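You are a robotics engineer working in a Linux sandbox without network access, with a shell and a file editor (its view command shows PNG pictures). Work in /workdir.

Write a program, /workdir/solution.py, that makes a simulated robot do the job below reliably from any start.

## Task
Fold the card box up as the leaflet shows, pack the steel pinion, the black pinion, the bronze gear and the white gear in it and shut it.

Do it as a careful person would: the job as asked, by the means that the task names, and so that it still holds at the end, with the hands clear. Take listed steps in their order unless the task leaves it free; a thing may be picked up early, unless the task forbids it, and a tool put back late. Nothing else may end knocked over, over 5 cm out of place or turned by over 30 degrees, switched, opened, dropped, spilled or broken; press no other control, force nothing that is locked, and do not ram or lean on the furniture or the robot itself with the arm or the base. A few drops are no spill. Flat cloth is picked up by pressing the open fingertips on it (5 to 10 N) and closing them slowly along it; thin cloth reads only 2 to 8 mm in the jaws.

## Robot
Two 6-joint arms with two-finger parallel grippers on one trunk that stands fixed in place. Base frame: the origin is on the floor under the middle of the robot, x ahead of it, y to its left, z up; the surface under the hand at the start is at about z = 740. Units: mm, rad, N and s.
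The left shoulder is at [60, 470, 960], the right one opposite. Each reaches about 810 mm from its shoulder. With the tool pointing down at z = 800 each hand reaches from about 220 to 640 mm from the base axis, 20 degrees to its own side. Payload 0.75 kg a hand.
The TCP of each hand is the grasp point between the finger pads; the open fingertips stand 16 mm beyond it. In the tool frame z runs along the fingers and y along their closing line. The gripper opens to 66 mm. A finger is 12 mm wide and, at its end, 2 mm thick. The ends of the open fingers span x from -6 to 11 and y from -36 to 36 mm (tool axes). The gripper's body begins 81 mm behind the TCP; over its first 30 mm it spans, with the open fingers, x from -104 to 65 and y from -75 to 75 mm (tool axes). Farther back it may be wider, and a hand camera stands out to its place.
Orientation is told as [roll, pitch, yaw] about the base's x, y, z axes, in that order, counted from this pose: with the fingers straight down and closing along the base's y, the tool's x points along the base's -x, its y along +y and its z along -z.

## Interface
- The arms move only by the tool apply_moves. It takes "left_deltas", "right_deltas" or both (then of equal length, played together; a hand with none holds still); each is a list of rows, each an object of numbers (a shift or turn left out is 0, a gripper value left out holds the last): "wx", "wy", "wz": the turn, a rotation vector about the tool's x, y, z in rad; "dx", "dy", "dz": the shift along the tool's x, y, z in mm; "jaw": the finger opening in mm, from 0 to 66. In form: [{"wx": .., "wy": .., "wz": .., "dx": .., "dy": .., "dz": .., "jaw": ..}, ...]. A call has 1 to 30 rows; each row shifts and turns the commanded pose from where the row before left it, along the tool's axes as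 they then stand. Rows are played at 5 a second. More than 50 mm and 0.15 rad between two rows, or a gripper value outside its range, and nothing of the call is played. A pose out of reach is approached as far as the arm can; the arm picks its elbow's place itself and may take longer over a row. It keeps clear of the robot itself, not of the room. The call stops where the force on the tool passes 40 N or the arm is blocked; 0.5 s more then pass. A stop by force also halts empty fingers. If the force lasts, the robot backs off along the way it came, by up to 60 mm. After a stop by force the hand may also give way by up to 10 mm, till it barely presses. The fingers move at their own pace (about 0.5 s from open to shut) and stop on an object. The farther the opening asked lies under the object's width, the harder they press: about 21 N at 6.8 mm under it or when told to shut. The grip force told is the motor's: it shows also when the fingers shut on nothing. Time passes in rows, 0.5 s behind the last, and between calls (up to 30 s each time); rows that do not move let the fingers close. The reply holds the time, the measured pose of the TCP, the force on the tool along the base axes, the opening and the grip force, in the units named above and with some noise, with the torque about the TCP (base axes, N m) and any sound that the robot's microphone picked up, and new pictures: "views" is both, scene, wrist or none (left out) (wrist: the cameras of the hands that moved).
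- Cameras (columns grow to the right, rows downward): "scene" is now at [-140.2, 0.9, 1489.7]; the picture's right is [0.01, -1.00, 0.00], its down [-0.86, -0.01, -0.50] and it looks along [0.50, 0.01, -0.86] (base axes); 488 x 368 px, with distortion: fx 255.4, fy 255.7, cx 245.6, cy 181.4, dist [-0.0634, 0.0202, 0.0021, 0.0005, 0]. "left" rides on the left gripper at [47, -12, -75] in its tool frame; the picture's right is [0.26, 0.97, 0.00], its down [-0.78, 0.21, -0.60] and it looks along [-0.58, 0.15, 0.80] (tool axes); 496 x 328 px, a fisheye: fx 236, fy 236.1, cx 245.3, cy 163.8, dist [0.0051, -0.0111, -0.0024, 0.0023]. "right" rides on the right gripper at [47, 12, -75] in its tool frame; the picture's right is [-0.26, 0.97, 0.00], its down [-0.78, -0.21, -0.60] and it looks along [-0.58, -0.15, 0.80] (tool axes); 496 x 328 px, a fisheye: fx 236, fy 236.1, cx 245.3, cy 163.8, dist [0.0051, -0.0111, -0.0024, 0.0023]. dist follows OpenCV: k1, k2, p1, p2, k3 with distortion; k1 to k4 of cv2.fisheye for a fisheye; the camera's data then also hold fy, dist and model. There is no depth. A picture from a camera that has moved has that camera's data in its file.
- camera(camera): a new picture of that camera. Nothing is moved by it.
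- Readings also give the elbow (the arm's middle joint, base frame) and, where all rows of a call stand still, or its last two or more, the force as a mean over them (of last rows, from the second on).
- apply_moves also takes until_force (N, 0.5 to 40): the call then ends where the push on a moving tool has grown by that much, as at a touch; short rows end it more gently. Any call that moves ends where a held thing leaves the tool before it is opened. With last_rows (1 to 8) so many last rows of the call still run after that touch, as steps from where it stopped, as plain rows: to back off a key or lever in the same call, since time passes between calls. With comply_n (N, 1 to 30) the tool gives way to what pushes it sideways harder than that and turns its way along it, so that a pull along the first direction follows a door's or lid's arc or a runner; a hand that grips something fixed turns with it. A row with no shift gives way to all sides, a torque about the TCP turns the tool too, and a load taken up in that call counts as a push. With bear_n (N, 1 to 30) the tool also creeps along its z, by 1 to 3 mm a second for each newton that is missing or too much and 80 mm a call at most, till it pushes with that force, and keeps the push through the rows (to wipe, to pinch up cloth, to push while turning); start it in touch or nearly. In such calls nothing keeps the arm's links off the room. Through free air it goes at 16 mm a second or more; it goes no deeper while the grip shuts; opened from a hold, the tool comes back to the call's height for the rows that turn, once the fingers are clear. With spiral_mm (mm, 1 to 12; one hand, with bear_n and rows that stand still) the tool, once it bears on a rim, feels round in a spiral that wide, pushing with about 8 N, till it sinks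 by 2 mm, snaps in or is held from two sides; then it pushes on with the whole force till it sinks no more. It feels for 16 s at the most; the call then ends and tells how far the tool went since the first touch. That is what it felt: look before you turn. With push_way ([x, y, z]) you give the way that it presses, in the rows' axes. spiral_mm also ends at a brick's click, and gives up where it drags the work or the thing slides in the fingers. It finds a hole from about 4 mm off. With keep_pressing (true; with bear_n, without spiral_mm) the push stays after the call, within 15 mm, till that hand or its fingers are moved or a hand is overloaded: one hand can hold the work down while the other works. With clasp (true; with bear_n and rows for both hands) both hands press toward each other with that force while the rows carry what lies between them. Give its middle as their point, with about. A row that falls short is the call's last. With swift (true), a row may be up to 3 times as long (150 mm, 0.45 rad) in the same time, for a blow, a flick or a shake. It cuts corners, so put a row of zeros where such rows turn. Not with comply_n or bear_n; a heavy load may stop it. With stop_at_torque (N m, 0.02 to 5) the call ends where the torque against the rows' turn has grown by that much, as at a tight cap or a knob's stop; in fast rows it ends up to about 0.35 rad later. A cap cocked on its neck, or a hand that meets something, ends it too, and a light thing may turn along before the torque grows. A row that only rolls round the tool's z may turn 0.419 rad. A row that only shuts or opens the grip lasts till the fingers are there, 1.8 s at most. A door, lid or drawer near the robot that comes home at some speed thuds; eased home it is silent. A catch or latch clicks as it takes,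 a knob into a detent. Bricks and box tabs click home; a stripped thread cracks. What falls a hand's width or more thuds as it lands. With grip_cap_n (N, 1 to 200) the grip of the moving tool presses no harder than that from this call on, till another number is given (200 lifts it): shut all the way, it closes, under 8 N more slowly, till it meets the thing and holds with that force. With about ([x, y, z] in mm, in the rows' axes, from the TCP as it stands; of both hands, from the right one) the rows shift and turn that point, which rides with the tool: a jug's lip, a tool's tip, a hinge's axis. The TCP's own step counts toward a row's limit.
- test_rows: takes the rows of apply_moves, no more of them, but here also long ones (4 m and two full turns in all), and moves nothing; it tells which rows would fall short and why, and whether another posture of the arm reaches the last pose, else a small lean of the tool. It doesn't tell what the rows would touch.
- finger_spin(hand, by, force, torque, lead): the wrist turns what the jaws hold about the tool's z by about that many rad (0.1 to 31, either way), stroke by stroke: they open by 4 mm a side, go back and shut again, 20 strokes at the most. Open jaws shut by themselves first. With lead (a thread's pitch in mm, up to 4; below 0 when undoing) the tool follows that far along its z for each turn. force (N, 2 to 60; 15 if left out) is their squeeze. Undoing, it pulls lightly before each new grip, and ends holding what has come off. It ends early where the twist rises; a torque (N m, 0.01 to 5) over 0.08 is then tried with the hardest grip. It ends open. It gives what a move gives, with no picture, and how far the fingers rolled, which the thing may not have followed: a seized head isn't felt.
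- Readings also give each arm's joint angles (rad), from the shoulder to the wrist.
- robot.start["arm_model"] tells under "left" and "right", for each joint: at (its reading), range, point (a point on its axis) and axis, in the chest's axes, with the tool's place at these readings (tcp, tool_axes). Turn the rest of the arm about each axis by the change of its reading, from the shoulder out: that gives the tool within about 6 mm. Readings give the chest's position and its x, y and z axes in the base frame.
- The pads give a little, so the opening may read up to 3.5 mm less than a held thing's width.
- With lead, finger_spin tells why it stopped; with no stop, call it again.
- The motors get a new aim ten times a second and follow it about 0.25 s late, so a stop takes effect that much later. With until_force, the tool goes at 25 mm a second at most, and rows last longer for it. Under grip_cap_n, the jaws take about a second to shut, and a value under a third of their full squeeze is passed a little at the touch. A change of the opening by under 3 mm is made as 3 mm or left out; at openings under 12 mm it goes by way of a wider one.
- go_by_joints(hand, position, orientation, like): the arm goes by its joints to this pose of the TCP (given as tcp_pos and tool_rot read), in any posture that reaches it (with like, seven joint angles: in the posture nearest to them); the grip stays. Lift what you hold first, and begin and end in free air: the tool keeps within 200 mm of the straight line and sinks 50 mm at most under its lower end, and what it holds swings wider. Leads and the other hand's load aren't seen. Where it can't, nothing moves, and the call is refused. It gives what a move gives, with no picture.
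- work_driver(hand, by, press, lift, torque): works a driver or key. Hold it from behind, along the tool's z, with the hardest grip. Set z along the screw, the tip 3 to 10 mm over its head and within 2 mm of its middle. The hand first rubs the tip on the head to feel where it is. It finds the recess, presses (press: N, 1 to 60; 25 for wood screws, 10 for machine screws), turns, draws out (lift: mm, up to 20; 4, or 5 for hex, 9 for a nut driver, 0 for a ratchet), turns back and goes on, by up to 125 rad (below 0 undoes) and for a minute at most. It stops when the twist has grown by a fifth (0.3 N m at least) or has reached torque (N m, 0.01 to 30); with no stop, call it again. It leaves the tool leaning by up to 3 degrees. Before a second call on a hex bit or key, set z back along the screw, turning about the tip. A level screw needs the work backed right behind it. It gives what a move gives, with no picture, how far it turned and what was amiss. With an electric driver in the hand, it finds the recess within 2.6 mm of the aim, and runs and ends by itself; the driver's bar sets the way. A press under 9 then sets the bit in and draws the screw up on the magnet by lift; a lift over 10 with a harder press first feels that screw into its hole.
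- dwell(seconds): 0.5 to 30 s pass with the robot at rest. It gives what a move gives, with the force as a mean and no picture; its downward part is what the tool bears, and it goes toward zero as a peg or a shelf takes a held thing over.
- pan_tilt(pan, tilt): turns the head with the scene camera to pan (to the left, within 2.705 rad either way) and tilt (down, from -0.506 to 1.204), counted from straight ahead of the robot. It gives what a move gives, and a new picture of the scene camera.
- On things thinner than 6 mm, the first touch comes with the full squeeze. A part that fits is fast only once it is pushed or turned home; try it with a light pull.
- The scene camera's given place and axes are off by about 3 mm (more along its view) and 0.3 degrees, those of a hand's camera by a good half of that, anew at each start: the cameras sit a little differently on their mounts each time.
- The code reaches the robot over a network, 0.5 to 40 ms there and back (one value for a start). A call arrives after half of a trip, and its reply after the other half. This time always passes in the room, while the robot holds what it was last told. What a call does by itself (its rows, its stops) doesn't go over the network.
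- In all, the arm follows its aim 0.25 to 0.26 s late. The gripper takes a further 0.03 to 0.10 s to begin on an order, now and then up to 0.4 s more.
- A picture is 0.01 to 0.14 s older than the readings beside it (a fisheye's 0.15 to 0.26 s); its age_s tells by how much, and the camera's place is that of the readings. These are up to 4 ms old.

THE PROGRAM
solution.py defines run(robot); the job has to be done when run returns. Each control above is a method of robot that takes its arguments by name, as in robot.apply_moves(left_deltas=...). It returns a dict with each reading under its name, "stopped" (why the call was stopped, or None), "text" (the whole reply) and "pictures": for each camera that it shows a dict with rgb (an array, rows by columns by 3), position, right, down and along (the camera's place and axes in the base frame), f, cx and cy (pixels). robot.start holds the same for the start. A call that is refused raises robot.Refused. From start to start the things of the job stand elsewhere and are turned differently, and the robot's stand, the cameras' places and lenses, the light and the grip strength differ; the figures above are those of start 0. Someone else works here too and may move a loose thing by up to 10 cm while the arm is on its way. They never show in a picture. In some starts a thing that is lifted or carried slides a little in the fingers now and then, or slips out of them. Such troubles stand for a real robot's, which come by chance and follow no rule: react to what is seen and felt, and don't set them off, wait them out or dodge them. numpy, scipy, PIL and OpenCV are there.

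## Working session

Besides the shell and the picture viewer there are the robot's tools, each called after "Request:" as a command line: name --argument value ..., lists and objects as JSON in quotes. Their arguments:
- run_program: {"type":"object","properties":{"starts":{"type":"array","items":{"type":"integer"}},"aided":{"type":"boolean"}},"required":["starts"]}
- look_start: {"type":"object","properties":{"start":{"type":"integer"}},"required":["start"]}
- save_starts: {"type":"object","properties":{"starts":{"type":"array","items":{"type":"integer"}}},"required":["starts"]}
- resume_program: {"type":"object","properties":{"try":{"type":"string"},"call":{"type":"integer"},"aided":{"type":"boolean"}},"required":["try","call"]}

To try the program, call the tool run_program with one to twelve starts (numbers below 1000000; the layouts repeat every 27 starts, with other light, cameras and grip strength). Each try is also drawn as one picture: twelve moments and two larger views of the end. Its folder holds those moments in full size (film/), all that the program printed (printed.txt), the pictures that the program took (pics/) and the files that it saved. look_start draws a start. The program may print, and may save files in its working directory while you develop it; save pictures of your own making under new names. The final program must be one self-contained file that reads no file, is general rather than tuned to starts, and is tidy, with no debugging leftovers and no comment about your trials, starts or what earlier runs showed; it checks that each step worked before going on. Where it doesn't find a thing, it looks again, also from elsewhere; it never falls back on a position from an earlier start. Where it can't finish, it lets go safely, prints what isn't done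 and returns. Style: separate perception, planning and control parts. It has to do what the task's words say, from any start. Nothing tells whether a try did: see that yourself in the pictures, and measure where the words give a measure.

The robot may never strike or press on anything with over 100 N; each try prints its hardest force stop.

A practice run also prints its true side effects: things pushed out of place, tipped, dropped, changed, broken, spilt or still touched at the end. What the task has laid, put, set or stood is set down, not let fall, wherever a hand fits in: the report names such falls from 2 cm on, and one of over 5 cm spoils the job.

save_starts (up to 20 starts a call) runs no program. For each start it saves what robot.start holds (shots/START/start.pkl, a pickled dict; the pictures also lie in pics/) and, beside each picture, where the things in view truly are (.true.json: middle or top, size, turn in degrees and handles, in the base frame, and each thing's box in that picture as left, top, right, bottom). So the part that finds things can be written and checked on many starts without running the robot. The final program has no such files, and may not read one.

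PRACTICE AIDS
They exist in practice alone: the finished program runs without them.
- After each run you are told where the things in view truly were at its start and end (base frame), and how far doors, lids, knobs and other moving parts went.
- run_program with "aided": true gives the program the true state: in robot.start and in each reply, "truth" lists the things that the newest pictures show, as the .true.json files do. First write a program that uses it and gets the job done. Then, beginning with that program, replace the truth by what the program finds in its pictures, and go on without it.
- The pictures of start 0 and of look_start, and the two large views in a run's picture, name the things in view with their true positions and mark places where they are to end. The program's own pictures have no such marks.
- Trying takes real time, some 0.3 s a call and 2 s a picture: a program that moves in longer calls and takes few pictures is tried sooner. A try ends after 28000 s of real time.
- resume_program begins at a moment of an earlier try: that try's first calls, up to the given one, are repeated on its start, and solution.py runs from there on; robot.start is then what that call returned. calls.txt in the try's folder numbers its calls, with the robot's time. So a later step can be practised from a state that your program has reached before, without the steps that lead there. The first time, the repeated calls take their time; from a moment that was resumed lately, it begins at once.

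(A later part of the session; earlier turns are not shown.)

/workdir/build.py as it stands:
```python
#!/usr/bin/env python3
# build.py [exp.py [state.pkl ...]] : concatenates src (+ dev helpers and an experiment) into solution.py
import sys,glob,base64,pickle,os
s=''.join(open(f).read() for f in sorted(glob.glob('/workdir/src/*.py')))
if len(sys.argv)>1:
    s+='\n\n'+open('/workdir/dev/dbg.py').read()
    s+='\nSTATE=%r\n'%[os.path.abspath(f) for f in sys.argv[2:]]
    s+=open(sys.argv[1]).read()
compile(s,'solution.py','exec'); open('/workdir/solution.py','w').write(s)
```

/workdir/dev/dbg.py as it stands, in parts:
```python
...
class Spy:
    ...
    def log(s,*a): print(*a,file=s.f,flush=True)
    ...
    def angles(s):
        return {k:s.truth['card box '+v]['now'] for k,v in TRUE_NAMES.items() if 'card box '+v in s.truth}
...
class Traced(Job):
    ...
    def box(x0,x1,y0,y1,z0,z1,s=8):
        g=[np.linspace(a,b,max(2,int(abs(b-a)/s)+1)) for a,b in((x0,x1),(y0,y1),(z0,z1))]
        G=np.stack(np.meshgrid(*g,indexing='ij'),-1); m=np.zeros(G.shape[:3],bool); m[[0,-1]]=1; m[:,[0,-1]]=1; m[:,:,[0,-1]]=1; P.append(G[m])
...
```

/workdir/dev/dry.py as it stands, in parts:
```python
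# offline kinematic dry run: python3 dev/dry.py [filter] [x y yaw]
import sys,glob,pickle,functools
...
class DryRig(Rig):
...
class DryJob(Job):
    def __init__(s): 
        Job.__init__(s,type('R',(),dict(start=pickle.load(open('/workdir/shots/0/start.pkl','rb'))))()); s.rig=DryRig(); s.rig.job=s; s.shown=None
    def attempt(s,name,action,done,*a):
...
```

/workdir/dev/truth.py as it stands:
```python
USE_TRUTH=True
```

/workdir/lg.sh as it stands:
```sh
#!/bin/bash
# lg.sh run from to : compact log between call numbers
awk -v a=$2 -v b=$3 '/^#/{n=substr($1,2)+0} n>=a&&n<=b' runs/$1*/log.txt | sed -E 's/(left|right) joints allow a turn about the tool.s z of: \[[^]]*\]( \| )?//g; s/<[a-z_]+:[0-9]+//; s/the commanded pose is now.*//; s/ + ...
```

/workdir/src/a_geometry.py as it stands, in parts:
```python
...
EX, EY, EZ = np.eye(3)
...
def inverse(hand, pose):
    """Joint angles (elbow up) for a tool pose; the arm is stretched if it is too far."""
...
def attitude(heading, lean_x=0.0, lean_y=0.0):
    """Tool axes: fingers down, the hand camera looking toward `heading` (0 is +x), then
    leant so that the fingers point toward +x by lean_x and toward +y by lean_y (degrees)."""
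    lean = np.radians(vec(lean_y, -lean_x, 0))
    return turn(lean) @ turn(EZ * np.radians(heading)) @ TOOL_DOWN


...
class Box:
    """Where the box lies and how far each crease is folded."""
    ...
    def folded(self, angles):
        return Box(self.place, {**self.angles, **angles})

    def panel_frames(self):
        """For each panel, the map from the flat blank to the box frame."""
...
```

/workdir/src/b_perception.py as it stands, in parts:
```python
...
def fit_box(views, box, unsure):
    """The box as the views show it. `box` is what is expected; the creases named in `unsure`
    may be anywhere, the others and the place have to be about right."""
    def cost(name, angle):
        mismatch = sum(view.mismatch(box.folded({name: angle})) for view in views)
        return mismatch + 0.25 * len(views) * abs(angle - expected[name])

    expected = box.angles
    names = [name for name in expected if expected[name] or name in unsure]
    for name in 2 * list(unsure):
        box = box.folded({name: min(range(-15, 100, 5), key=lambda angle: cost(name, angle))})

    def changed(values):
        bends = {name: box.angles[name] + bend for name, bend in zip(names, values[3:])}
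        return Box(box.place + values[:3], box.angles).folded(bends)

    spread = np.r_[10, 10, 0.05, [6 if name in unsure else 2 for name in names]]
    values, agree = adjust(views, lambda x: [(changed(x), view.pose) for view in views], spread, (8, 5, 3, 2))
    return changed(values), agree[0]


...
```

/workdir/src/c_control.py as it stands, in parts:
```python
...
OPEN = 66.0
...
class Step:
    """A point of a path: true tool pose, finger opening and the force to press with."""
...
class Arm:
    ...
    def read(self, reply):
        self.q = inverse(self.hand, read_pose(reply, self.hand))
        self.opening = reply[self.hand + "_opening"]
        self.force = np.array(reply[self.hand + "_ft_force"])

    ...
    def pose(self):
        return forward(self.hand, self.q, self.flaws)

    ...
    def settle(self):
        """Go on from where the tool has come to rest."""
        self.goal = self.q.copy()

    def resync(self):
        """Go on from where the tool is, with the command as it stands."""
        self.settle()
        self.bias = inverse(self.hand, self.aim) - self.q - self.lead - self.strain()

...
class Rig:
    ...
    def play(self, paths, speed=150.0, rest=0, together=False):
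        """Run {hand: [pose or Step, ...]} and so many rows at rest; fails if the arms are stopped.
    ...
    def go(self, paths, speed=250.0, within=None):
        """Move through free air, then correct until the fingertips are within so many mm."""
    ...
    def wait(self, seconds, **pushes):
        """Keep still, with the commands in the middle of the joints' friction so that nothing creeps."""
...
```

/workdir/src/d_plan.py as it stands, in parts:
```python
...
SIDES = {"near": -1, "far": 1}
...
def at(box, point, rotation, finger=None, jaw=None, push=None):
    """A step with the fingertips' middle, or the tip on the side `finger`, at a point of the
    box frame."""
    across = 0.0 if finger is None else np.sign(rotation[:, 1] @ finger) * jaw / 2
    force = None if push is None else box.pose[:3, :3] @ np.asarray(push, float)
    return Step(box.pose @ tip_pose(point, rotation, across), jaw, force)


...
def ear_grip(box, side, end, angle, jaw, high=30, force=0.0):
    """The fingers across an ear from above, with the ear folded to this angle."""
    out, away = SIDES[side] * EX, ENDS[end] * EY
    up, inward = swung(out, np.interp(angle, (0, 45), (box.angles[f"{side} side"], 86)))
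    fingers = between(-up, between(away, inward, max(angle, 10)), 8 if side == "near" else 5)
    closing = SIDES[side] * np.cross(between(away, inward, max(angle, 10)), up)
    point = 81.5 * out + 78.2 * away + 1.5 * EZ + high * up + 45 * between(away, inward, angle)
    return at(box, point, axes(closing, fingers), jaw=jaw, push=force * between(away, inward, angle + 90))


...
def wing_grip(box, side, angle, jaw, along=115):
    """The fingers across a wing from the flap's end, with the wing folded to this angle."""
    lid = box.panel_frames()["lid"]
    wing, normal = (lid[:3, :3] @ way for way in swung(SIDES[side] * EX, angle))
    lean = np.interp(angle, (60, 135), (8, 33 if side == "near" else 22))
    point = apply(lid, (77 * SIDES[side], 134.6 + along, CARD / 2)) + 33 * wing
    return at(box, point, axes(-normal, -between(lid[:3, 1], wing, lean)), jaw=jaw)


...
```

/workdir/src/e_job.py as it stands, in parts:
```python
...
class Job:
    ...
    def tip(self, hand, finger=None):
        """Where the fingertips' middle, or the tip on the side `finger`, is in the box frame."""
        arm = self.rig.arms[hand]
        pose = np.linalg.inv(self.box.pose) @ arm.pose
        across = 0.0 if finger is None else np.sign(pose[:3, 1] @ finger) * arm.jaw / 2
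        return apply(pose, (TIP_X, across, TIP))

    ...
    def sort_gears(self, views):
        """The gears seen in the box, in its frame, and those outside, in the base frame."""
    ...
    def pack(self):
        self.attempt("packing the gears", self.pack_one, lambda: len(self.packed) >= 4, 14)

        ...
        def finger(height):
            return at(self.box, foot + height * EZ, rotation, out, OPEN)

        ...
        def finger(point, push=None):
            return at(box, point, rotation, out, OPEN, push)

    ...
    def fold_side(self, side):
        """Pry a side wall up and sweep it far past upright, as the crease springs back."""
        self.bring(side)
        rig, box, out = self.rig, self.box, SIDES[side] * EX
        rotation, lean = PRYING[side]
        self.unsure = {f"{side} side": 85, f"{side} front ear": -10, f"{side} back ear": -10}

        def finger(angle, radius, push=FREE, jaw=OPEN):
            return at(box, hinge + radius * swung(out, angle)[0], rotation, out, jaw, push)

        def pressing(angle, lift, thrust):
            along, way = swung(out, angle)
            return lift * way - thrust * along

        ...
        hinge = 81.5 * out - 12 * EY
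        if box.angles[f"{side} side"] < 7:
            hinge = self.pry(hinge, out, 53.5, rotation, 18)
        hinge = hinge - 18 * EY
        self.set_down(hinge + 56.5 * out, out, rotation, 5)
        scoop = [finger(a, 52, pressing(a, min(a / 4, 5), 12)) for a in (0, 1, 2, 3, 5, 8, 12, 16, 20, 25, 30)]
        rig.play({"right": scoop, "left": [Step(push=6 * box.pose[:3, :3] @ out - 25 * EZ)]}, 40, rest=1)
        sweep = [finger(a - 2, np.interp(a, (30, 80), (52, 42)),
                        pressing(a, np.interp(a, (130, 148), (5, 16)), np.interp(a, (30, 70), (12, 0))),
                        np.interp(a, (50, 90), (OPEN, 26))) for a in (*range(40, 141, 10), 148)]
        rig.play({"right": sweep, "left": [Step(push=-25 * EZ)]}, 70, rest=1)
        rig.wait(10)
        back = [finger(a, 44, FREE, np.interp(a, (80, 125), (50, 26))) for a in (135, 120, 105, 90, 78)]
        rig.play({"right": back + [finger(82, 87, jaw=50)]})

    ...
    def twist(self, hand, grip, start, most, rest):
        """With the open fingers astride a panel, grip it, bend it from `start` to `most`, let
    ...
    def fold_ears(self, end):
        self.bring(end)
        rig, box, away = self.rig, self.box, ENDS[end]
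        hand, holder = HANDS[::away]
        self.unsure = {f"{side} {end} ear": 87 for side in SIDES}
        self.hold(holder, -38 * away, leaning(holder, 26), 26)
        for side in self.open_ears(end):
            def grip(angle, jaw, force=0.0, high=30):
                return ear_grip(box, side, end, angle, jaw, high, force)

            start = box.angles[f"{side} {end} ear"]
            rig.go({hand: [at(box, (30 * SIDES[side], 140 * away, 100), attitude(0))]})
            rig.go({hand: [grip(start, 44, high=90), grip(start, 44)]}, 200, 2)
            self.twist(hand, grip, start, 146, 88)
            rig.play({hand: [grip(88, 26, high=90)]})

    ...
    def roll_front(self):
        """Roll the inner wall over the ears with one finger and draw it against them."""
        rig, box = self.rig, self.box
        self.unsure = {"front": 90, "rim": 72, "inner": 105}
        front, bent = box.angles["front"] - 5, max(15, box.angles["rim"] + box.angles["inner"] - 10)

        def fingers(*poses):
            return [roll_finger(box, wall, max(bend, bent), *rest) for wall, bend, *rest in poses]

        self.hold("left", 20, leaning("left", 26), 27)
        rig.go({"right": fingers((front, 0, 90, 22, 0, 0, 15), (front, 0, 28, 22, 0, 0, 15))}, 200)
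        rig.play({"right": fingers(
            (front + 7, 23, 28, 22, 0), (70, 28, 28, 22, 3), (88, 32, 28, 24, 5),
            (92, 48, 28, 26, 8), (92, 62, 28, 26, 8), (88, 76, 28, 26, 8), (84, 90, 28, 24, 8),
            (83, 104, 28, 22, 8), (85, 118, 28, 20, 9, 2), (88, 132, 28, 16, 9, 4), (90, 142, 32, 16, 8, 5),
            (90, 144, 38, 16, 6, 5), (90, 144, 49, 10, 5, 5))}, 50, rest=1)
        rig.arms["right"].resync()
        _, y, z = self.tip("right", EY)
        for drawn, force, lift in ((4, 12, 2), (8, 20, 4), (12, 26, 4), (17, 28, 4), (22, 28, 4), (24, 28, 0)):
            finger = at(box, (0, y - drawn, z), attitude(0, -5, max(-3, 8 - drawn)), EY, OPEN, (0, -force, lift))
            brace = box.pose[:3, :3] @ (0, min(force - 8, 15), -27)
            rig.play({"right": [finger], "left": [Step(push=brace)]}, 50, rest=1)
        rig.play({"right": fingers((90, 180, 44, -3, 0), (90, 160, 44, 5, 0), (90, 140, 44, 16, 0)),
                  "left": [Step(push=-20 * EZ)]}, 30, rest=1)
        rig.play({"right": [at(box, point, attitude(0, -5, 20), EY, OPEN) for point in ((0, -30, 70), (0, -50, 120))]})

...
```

Request:
resume_program --try "058_start20" --call 325 --aided true

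```text
start 20: the program ran to its end; ended at 701 s after 32 calls; force stops 0; side effects: none; picture: runs/060_start20/film.png
truly, at the start (base frame, mm): card box middle [339.0, -81.0, 741.0], turned 1.0 degrees; steel pinion middle [497.0, 198.0, 749.0], turned 14.0 degrees; card box inside top [339.0, -79.0, 743.0], turned 1.0 degrees; black pinion middle [498.0, 93.0, 749.0], turned -64.0 degrees; bronze gear middle [505.0, -22.0, 749.0], turned -8.0 degrees; white gear middle [534.0, -116.0, 749.0], turned -58.0 degrees; card box lid flap middle [334.0, 229.0, 741.0], turned to 0.0 degrees (shut 90.0, open 0.0); card box lid middle [336.0, 131.0, 741.0], turned to 0.0 degrees (shut 90.0, open 0.0); card box right lid wing middle [433.0, 136.0, 741.0], turned to 0.0 degrees (shut 90.0, open 0.0); card box left lid wing middle [238.0, 132.0, 741.0], turned to 0.0 degrees (shut 90.0, open 0.0); card box front wall middle [341.0, -189.0, 741.0], turned to -0.0 degrees (shut 90.0, open 0.0); card box back wall middle [337.0, 28.0, 741.0], turned to -0.0 degrees (shut 90.0, open 0.0); card box wall top middle [341.0, -219.0, 741.0], turned to -0.0 degrees (shut 90.0, open 0.0); card box right back ear middle [445.0, 29.0, 741.0], turned to 0.0 degrees (shut 90.0, open 0.0); card box left side middle [231.0, -82.0, 741.0], turned to -0.0 degrees (shut 90.0, open 0.0); card box right side middle [447.0, -79.0, 741.0], turned to -0.0 degrees (shut 90.0, open 0.0)
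truly, at the end (base frame, mm): card box middle [375.0, 28.0, 741.0], turned -2.0 degrees; steel pinion middle [560.0, 489.0, 749.0], turned 13.0 degrees; card box inside top [375.0, 29.0, 743.0], turned -2.0 degrees; black pinion middle [552.0, 432.0, 749.0], turned -63.0 degrees; bronze gear middle [493.0, -471.0, 749.0], turned -8.0 degrees; white gear middle [559.0, -489.0, 749.0], turned -58.0 degrees; card box lid flap middle [388.0, 337.0, 742.0], turned to 0.1 degrees (shut 90.0, open 0.0); card box left lid wing middle [287.0, 246.0, 742.0], turned to 0.2 degrees (shut 90.0, open 0.0); card box lid middle [384.0, 239.0, 741.0], turned to 0.0 degrees (shut 90.0, open 0.0); card box right lid wing middle [481.0, 238.0, 742.0], turned to 0.2 degrees (shut 90.0, open 0.0); card box back wall middle [380.0, 136.0, 741.0], turned to -0.0 degrees (shut 90.0, open 0.0); card box left back ear middle [323.0, 110.0, 771.0], turned to 86.5 degrees (shut 90.0, open 0.0)
truly, parts that move: card box lid flap turns from 90 (shut) to 0 (open) degrees: 0 at the start, 0 to 0.1 on the way, 0.1 at the end; card box lid turns from 90 (shut) to 0 (open) degrees: 0 at the start, -0.3 to 0.1 on the way, 0 at the end; card box right lid wing turns from 90 (shut) to 0 (open) degrees: 0 at the start, 0 to 0.2 on the way, 0.2 at the end; card box left lid wing turns from 90 (shut) to 0 (open) degrees: 0 at the start, 0 to 0.3 on the way, 0.2 at the end; card box front wall turns from 90 (shut) to 0 (open) degrees: -0 at the start, -0.1 to 90.9 on the way, 51.9 at the end; card box back wall turns from 90 (shut) to 0 (open) degrees: -0 at the start, -0.1 to 0.3 on the way, -0 at the end; card box wall top turns from 90 (shut) to 0 (open) degrees: -0 at the start, -0.2 to 60.1 on the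 way, 33 at the end; card box right back ear turns from 90 (shut) to 0 (open) degrees: 0 at the start, -72.5 to 148.1 on the way, 86.8 at the end
DONE
calls 357 pics 2 t 701 real 40 {}
```

```bash
cd /workdir; ./lg.sh 060_start20 0 999 | cut -c1-170
```

```text
#326 look:1054 pic scene box(376,29,-2,0) Fr=50 Rim=1 In=18 Bk=0 Lid=-0 Fl=0 fS=86 nS=83 fW=0 nW=0 fB=87 nB=87 fF=87 nF=87 st(560,489,749,0) bl(552,432,749,0) br(493,-471
   LOOK (376,31,-1.5) err(0.6,0.4,0.5) Fr=45[-5?] Rim=8[+6?] In=17 fS=85 fB=87 fF=86 nS=84 nB=87 nF=86
#327 hold:1076  L(-2,19,16) e(-3,-1,0) F(0,2,4) j0
#328 hold:1078  L(-5,19,5) e(-5,-1,-2) F(0,2,10) j0
#329 hold:1079  L(-5,19,5) e(0,0,-0) F(-4,6,24) j0
#330   R(1,-185,51) e(0,-3,3) F(-8,-6,3) j66
#331   R(-1,-159,64) e(-1,-2,1) F(-8,-7,1) j66 Fr=59
#332   R(-2,-128,74) e(-2,0,0) F(-9,-9,2) j66 Fr=76
#333   R(-2,-100,71) e(-2,-1,-2) F(-8,-13,3) j66 Fr=90 Rim=7 In=24 fF=90 nF=90
#334   R(-2,-89,62) e(-2,-4,-3) F(-6,-12,5) j66 Rim=19 In=36 fF=98 nF=94
#335   R(-2,-85,56) e(-2,-4,-3) F(-6,-12,7) j66 Rim=32 fF=100
#336   R(-2,-84,53) e(-2,-2,-1) F(4,3,9) j66 Rim=35 In=38 fF=96
#337   R(-2,-86,49) e(-2,-1,-1) F(-8,-7,6) j66 Fr=88 Rim=46 In=42 fF=89 nF=90
#338   R(-2,-87,44) e(-2,-2,-0) F(-8,-7,8) j66 Fr=86 Rim=55 In=47
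#339   R(-2,-89,34) e(-2,-4,-3) F(-9,-8,7) j66 Fr=88 Rim=58 In=69 nS=85
#340   R(-1,-90,29) e(-2,-3,-2) F(-7,-7,8) j66 In=81 fF=91
#341   R(-2,-91,17) e(-2,-5,-5) F(-6,-6,8) j66 In=96 fF=89
#342   R(-3,-88,10) e(-3,-5,-6) F(-6,-7,6) j66 Rim=55 In=99
#343   R(-3,-83,6) e(-3,-6,-5) F(-9,-10,4) j66 Rim=53 In=97
#344   L(-4,19,5) e(0,0,-0) F(0,-4,25) j0 R(2,-94,8) e(2,-7,-1) F(-9,-4,2) j66 In=111 nS=87
#345   L(-5,19,5) e(0,0,-0) F(5,-14,26) j0 R(3,-106,9) e(3,-14,-2) F(-12,-8,-1) j66 Fr=90 Rim=56 In=120
#346   L(-5,19,5) e(0,0,-0) F(7,-17,27) j0 R(5,-108,12) e(4,-13,-1) F(-9,-3,-2) j66 Rim=58 fS=88
#347   L(-4,19,5) e(0,0,-0) F(6,-17,25) j0 R(5,-109,11) e(4,-10,-1) F(11,27,-7) j66
#348   L(-5,19,5) e(0,0,-0) F(2,-9,24) j0 R(5,-109,11) e(4,-10,-0) F(1,11,6) j66
#349   L(-5,19,5) e(0,0,-0) F(2,-8,23) j0 R(5,-109,10) e(4,-10,-0) F(5,14,9) j66 Rim=60
#350   L(-5,19,5) e(0,0,-0) F(3,-9,22) j0 R(4,-109,9) e(4,-10,-1) F(3,13,11) j66
#351   L(-5,19,5) e(-1,-2,0) F(3,-2,6) j0 R(2,-76,15) e(0,-1,1) F(9,12,-5) j66 Fr=86 Rim=45 In=94
#352   R(0,-79,108) e(-2,0,-1) F(9,10,-3) j66 Fr=52 Rim=33 In=70 nS=84 fF=87 nF=87
#353 let_go:1089  R(-1,-80,108) e(-3,-1,-1) F(8,10,-4) j66
#354 let_go:1091  R(-53,-554,172) e(0,-3,2) F(9,-1,-2) j66
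#355 let_go:1089  L(-3,18,7) e(2,-4,2) F(-2,1,-5) j0
#356 let_go:1091  L(-91,487,169) e(1,-1,-1) F(10,1,-1) j66
   LOOK (374,29,-2.4) err(-0.0,-0.1,-0.5) Fr=52 Rim=15[-18?] In=24[-45?] fS=86 fB=87 fF=86 nS=84 nB=87 nF=86
end
== 357 t701 end
```

```bash
cd /workdir && python3 - <<'EOF'
def sub(path, old, new, n=1):
    s=open(path).read()
    assert s.count(old)==n, (path, old[:60], s.count(old))
    open(path,'w').write(s.replace(old,new))
C='src/c_control.py'; P='src/d_plan.py'; J='src/e_job.py'
sub(J,'''                        pressing(a, np.interp(a, (130, 148), (5, 16)), np.interp(a, (30, 70), (12, 0))),
                        np.interp(a, (50, 90), (OPEN, 26))) for a in (*range(40, 141, 10), 148)]
        rig.play({"right": sweep, "left": [Step(push=-25 * EZ)]}, 70, rest=1)
        rig.wait(10)
''','''                        pressing(a, np.interp(a, (130, 148), (5, 10)), np.interp(a, (30, 70), (12, 0))),
                        np.interp(a, (50, 90), (OPEN, 26))) for a in (*range(40, 141, 10), 148)]
        rig.play({"right": sweep, "left": [Step(push=-25 * EZ)]}, 70, rest=1)
        for force in range(11, 26, 2):
            reach = self.tip("right", out) - hinge
            self.spy.log('      felt %.0f' % np.degrees(np.arctan2(reach[2], reach @ out)))
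            if np.degrees(np.arctan2(reach[2], reach @ out)) > 147:
                break
            rig.play({"right": [finger(150, 42, pressing(152, force, 0), 26)]}, 70)
        rig.arms["right"].settle()
        rig.wait(8, right=box.pose[:3, :3] @ pressing(152, 9, 0))
''')
sub(J,'''self.unsure = {f"{side} side": 85, f"{side} front ear": -10, f"{side} back ear": -10}''','''self.unsure = {f"{side} side": 90, f"{side} front ear": -25, f"{side} back ear": -25}''')
sub(J,'''            rig.go({hand: [grip(start, 44, high=90), grip(start, 44)]}, 200, 2)
            self.twist(hand, grip, start, 146, 88)
''','''            rig.go({hand: [grip(start, 58, high=90), grip(start, 58, high=62)]}, 200, 3)
            rig.play({hand: [grip(start, 58), grip(max(start, 10), 20)]}, 100)
            self.twist(hand, grip, max(start, 10), 146, 88)
''')
sub(P,'''np.interp(angle, (0, 45), (box.angles[f"{side} side"], 86)))''','''np.interp(angle, (0, 45), (box.angles[f"{side} side"], 90)))''')
sub('src/b_perception.py','range(-15, 100, 5)','range(-45, 100, 5)')
sub('dev/dry.py',"s.rig=DryRig();","s.spy=type('S',(),dict(log=lambda *a:0))(); s.rig=DryRig();")
EOF
python3 dev/dry.py "ears" | grep -v "drag\|let_go\|hold"
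cat > tmp/w1.py <<'EOF'
import glob
exec(''.join(open(f).read() for f in sorted(glob.glob('/workdir/src/*.py'))))
np.set_printoptions(precision=2,suppress=True,linewidth=200)
for side in SIDES:
  for tot in (36,42,48):
    for yaw in (-5,0,5):
        b=Box((360,14,np.radians(yaw)),{'back':tot-4,'lid':4})
        Q=np.array([inverse('left',wing_grip(b,side,a,0).pose) for a in range(0,151,10)]+[inverse('left',wing_grip(b,side,a,0,215).pose) for a in (0,86)])
        print(side,tot,yaw,'min',Q.min(0),'max',Q.max(0))
b=Box((360,14,0),{'back':36,'lid':4})
for a in range(0,151,15): print(a,inverse('left',wing_grip(b,'far',a,0).pose))
EOF
python3 tmp/w1.py
```

```text
folding the near side up t 69 calls 23
folding the far side up t 162 calls 59
folding the front ears in t 256 calls 95
   fold_ears:1319  | rt:nF=0
   twist:1300<fold_ears:1320 hands 18 | 
   twist:1300<fold_ears:1320 hands 18 | 
   twist:1302<fold_ears:1320 hands 19 | 
   fold_ears:1319  | rt:fF=0
   twist:1300<fold_ears:1320 hands 23 | 
   twist:1300<fold_ears:1320  | rt:fS=4
   twist:1302<fold_ears:1320 hands 24 | 
folding the back ears in t 354 calls 130
   fold_ears:1319  | lt:nB=0
   twist:1300<fold_ears:1320 hands 18 | 
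   twist:1300<fold_ears:1320 hands 18 | 
   twist:1302<fold_ears:1320 hands 19 | 
   fold_ears:1319  | lt:fB=0
   twist:1300<fold_ears:1320 hands 23 | 
   twist:1300<fold_ears:1320  | lt:fS=4
   twist:1302<fold_ears:1320 hands 24 | 
raising the front wall t 454 calls 165
rolling the inner wall over t 518 calls 198
pressing the tabs home t 560 calls 215
raising the back wall t 578 calls 223
folding the near wing t 620 calls 237
folding the far wing t 671 calls 253
folding the flap t 714 calls 267
packing t 756 calls 281
packing t 779 calls 292
packing t 802 calls 303
packing t 826 calls 314
shutting the lid t 849 calls 325
t 898 calls 343
near 36 -5 min [-0.14 -0.16  1.87  0.63  0.72 -1.26] max [0.45 0.44 2.64 1.66 1.33 2.29]
near 36 0 min [-0.11 -0.28  2.    0.69  0.61 -1.34] max [0.51 0.37 2.75 1.9  1.24 2.3 ]
near 36 5 min [-0.04 -0.4   2.11  0.74  0.5  -1.44] max [0.61 0.3  2.88 2.21 1.15 2.32]
near 42 -5 min [ 0.02 -0.25  1.82  0.53  0.66 -1.  ] max [0.55 0.41 2.61 1.55 1.34 2.45]
near 42 0 min [ 0.08 -0.39  1.93  0.57  0.54 -1.06] max [0.61 0.34 2.7  1.77 1.26 2.49]
near 42 5 min [ 0.21 -0.55  2.04  0.6   0.41 -1.15] max [0.71 0.28 2.79 2.07 1.17 2.52]
near 48 -5 min [ 0.19 -0.35  1.75  0.42  0.57 -0.68] max [0.65 0.4  2.56 1.34 1.38 2.61]
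near 48 0 min [ 0.29 -0.48  1.86  0.43  0.45 -0.66] max [0.71 0.33 2.63 1.49 1.3  2.66]
near 48 5 min [ 0.45 -0.6   1.95  0.41  0.31 -0.68] max [0.8  0.28 2.67 1.7  1.22 2.72]
far 36 -5 min [-0.01  0.26  1.46  0.78  0.57 -3.05] max [0.37 0.73 2.2  1.44 1.47 2.85]
far 36 0 min [-0.04  0.19  1.67  0.81  0.48 -3.08] max [0.4  0.64 2.31 1.61 1.38 2.77]
far 36 5 min [-0.07  0.12  1.83  0.84  0.39 -3.13] max [0.45 0.56 2.4  1.82 1.29 2.66]
far 42 -5 min [ 0.06  0.21  1.43  0.66  0.48 -3.12] max [ 0.45  0.68  2.15  1.16  1.45 -0.33]
far 42 0 min [ 0.03  0.15  1.63  0.68  0.38 -3.11] max [ 0.48  0.59  2.24  1.25  1.35 -0.36]
far 42 5 min [ 0.01  0.09  1.79  0.69  0.29 -3.12] max [ 0.53  0.5   2.33  1.36  1.26 -0.38]
far 48 -5 min [ 0.13  0.19  1.38  0.48  0.45 -2.71] max [ 0.53  0.64  2.08  0.8   1.44 -0.18]
far 48 0 min [ 0.11  0.13  1.57  0.45  0.36 -2.58] max [ 0.57  0.55  2.16  0.84  1.34 -0.19]
far 48 5 min [ 0.09  0.08  1.73  0.38  0.28 -2.36] max [ 0.61  0.46  2.23  0.9   1.25 -0.19]
0 [ 0.18  0.6   1.65  1.    1.16 -0.45]
15 [ 0.2   0.58  1.65  0.97  1.14 -0.65]
30 [ 0.23  0.54  1.66  0.94  1.11 -0.87]
45 [ 0.26  0.5   1.7   0.92  1.07 -1.09]
60 [ 0.28  0.45  1.75  0.91  1.02 -1.33]
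75 [ 0.32  0.4   1.78  0.85  0.97 -1.52]
90 [ 0.36  0.35  1.84  0.8   0.88 -1.72]
105 [ 0.4   0.28  1.93  0.78  0.77 -1.94]
120 [ 0.43  0.22  2.04  0.82  0.62 -2.21]
135 [ 0.46  0.17  2.16  0.97  0.46 -2.59]
150 [0.44 0.16 2.27 1.39 0.41 3.01]
```

```bash
cd /workdir && python3 - <<'EOF'
def sub(path, old, new, n=1):
    s=open(path).read()
    assert s.count(old)==n, (path, old[:60], s.count(old))
    open(path,'w').write(s.replace(old,new))
C='src/c_control.py'; P='src/d_plan.py'; J='src/e_job.py'
s=open(J).read()
a=s.index('        rig.arms["right"].resync()\n        _, y, z'); b=s.index('        rig.play({"right": fingers((90, 180, 44')
s=s[:a]+'''        for y, z, lean, force, lift in ((-55, 13, 4, 4, 2), (-63, 16, 0, 7, 3), (-70, 18, -3, 10, 3),
                                        (-76, 18, -3, 10, 0), (-76, 15, -3, 9, -10)):
            finger = at(box, (0, y, z), attitude(0, -5, lean), EY, OPEN, (0, -force, lift))
            brace = box.pose[:3, :3] @ (0, force, -27)
            rig.play({"right": [finger], "left": [Step(push=brace)]}, 40, rest=1)
'''+s[b:]
open(J,'w').write(s)
sub(J,'''            (front + 7, 23, 28, 22, 0), (70, 28, 28, 22, 3), (88, 32, 28, 24, 5),
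            (92, 48, 28, 26, 8), (92, 62, 28, 26, 8), (88, 76, 28, 26, 8), (84, 90, 28, 24, 8),
            (83, 104, 28, 22, 8), (85, 118, 28, 20, 9, 2), (88, 132, 28, 16, 9, 4), (90, 142, 32, 16, 8, 5),
            (90, 144, 38, 16, 6, 5), (90, 144, 49, 10, 5, 5))}, 50, rest=1)''','''            (front + 7, 23, 28, 22, 0), (70, 28, 28, 22, 3), (88, 32, 26, 24, 4),
            (90, 48, 24, 26, 6), (90, 62, 24, 26, 7), (87, 76, 24, 26, 8), (84, 90, 24, 24, 8),
            (83, 104, 24, 22, 8), (85, 118, 25, 20, 8, 2), (88, 132, 28, 16, 7, 3), (90, 142, 32, 16, 5, 3),
            (90, 144, 38, 16, 4, 2), (90, 144, 48, 10, 3, 2))}, 50, rest=1)''')
sub(P,'''    """The fingers across a wing from the flap's end, with the wing folded to this angle."""
    lid = box.panel_frames()["lid"]
''','''    """The fingers across a wing from the flap's end. They fold it to this angle and keep the
    lid steep enough for the wrist."""
    steeper = np.interp(angle, (30, 120), (0, max(0, 48 - box.angles["back"] - box.angles["lid"])))
    lid = box.folded({"back": box.angles["back"] + steeper}).panel_frames()["lid"]
''')
sub(J,'''self.pack_one, lambda: len(self.packed) >= 4, 14)''','''self.pack_one, lambda: not self.sort_gears([self.scene])[1], 14)''')
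EOF
python3 tmp/w1.py | head -18; python3 dev/dry.py "wing" | grep -v "t [0-9]* calls"; python3 dev/dry.py "rolling" | grep -v "t [0-9]* calls"; ./build.py dev/truth.py
```

```text
near 36 -5 min [-0.14 -0.22  1.75  0.42  0.67 -1.26] max [0.61 0.4  2.64 1.66 1.38 2.61]
near 36 0 min [-0.11 -0.31  1.86  0.44  0.56 -1.34] max [0.66 0.33 2.75 1.9  1.3  2.66]
near 36 5 min [-0.04 -0.4   1.95  0.46  0.44 -1.44] max [0.73 0.28 2.88 2.21 1.22 2.72]
near 42 -5 min [ 0.02 -0.25  1.75  0.42  0.65 -1.  ] max [0.62 0.4  2.61 1.55 1.38 2.61]
near 42 0 min [ 0.08 -0.39  1.86  0.44  0.53 -1.06] max [0.68 0.33 2.7  1.77 1.3  2.66]
near 42 5 min [ 0.21 -0.55  1.95  0.45  0.4  -1.15] max [0.76 0.28 2.79 2.07 1.22 2.72]
near 48 -5 min [ 0.19 -0.35  1.75  0.42  0.57 -0.68] max [0.65 0.4  2.56 1.34 1.38 2.61]
near 48 0 min [ 0.29 -0.48  1.86  0.43  0.45 -0.66] max [0.71 0.33 2.63 1.49 1.3  2.66]
near 48 5 min [ 0.45 -0.6   1.95  0.41  0.31 -0.68] max [0.8  0.28 2.67 1.7  1.22 2.72]
far 36 -5 min [-0.01  0.19  1.46  0.48  0.45 -2.71] max [ 0.53  0.73  2.08  1.01  1.47 -0.46]
far 36 0 min [-0.04  0.13  1.67  0.45  0.36 -2.58] max [ 0.57  0.64  2.16  1.07  1.38 -0.51]
far 36 5 min [-0.07  0.08  1.83  0.38  0.28 -2.36] max [ 0.61  0.56  2.23  1.14  1.29 -0.56]
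far 42 -5 min [ 0.06  0.19  1.43  0.48  0.45 -2.71] max [ 0.53  0.68  2.08  0.91  1.45 -0.33]
far 42 0 min [ 0.03  0.13  1.63  0.45  0.36 -2.58] max [ 0.57  0.59  2.16  0.96  1.35 -0.36]
far 42 5 min [ 0.01  0.08  1.79  0.38  0.28 -2.36] max [ 0.61  0.5   2.23  1.03  1.26 -0.38]
far 48 -5 min [ 0.13  0.19  1.38  0.48  0.45 -2.71] max [ 0.53  0.64  2.08  0.8   1.44 -0.18]
far 48 0 min [ 0.11  0.13  1.57  0.45  0.36 -2.58] max [ 0.57  0.55  2.16  0.84  1.34 -0.19]
far 48 5 min [ 0.09  0.08  1.73  0.38  0.28 -2.36] max [ 0.61  0.46  2.23  0.9   1.25 -0.19]
   hold:1080<fold_wing:1413  | rt:floor=2
   hold:1081<fold_wing:1413  | rt:floor=2
   twist:1298<fold_wing:1415  | lt:nW=0 lB:nW=9
   twist:1302<fold_wing:1415  | lt:nW=0 lB:nW=9 lB:Fl=0 lB:Lid=8
   twist:1302<fold_wing:1415  | lt:Lid=3 lB:Lid=5 lt:Fl=2 lB:Fl=0
   twist:1304<fold_wing:1415  | lB:Lid=10 lB:Fl=0
   let_go:1091  | rt:floor=2
   hold:1080<fold_wing:1413  | rt:floor=2
   hold:1081<fold_wing:1413  | rt:floor=2
   twist:1298<fold_wing:1415  | lt:fW=0 lB:fW=9
   twist:1302<fold_wing:1415 q4 0.40-1.13 | lt:fW=0 lB:fW=9 lB:Fl=0 lB:Lid=5 lt:Lid=4 lt:Fl=4
   twist:1302<fold_wing:1415 q4 0.36-0.36 | lt:Lid=1 lB:Lid=3 lt:Fl=1 lB:Fl=0
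   twist:1304<fold_wing:1415  | lB:Lid=6 lB:Fl=0
   let_go:1091  | rt:floor=2
   hold:1078<roll_front:1355  | lB:fB=7 lB:nB=7
   hold:1080<roll_front:1355  | lt:floor=2 lB:fB=0 lB:nB=0
   hold:1081<roll_front:1355  | lt:floor=2 lB:fB=0 lB:nB=0
   roll_front:1356  | rt:In=4 rB:In=5
   roll_front:1357  | rt:In=0 rB:In=0 rt:Rim=0 rt:Fr=0 rB:Rim=0 rB:Fr=3
   roll_front:1366  | rt:Fr=0 rB:Fr=4 rt:Rim=0 rB:Rim=0 rt:In=0 rB:In=0 lt:floor=2 lB:fB=0 lB:nB=0
   roll_front:1366  | rt:Rim=2 rB:Rim=6 rt:In=0 rB:In=0 lt:floor=2 lB:fB=0 lB:nB=0
   roll_front:1366  | rt:In=2 rB:In=0 lt:floor=2 lB:fB=0 lB:nB=0
   roll_front:1366  | rB:In=0 rB:fF=8 lt:floor=2 lB:fB=0 lB:nB=0
   roll_front:1366  | rB:In=0 rB:fF=7 lt:floor=2 lB:fB=0 lB:nB=0
   roll_front:1367  | rB:In=0 rB:fF=8 lt:floor=2 lB:fB=0 lB:nB=0 rB:Rim=0 rt:In=2 rt:Rim=0 rB:Fr=2 rt:Fr=0
   roll_front:1369  | rt:Fr=1 rt:Rim=2 rt:In=0 rB:In=0
   let_go:1091  | lt:floor=2 lB:fB=0 lB:nB=0
```

```bash
cd /workdir; ls; wc -l src/*.py solution.py
```

```text
bak
build.py
dev
lg.sh
mont.py
pics
runs
shots
solution.py
src
start0
tmp
tools_up.py
   222 src/a_geometry.py
   257 src/b_perception.py
   223 src/c_control.py
   247 src/d_plan.py
   517 src/e_job.py
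  1600 solution.py
  3066 total
```

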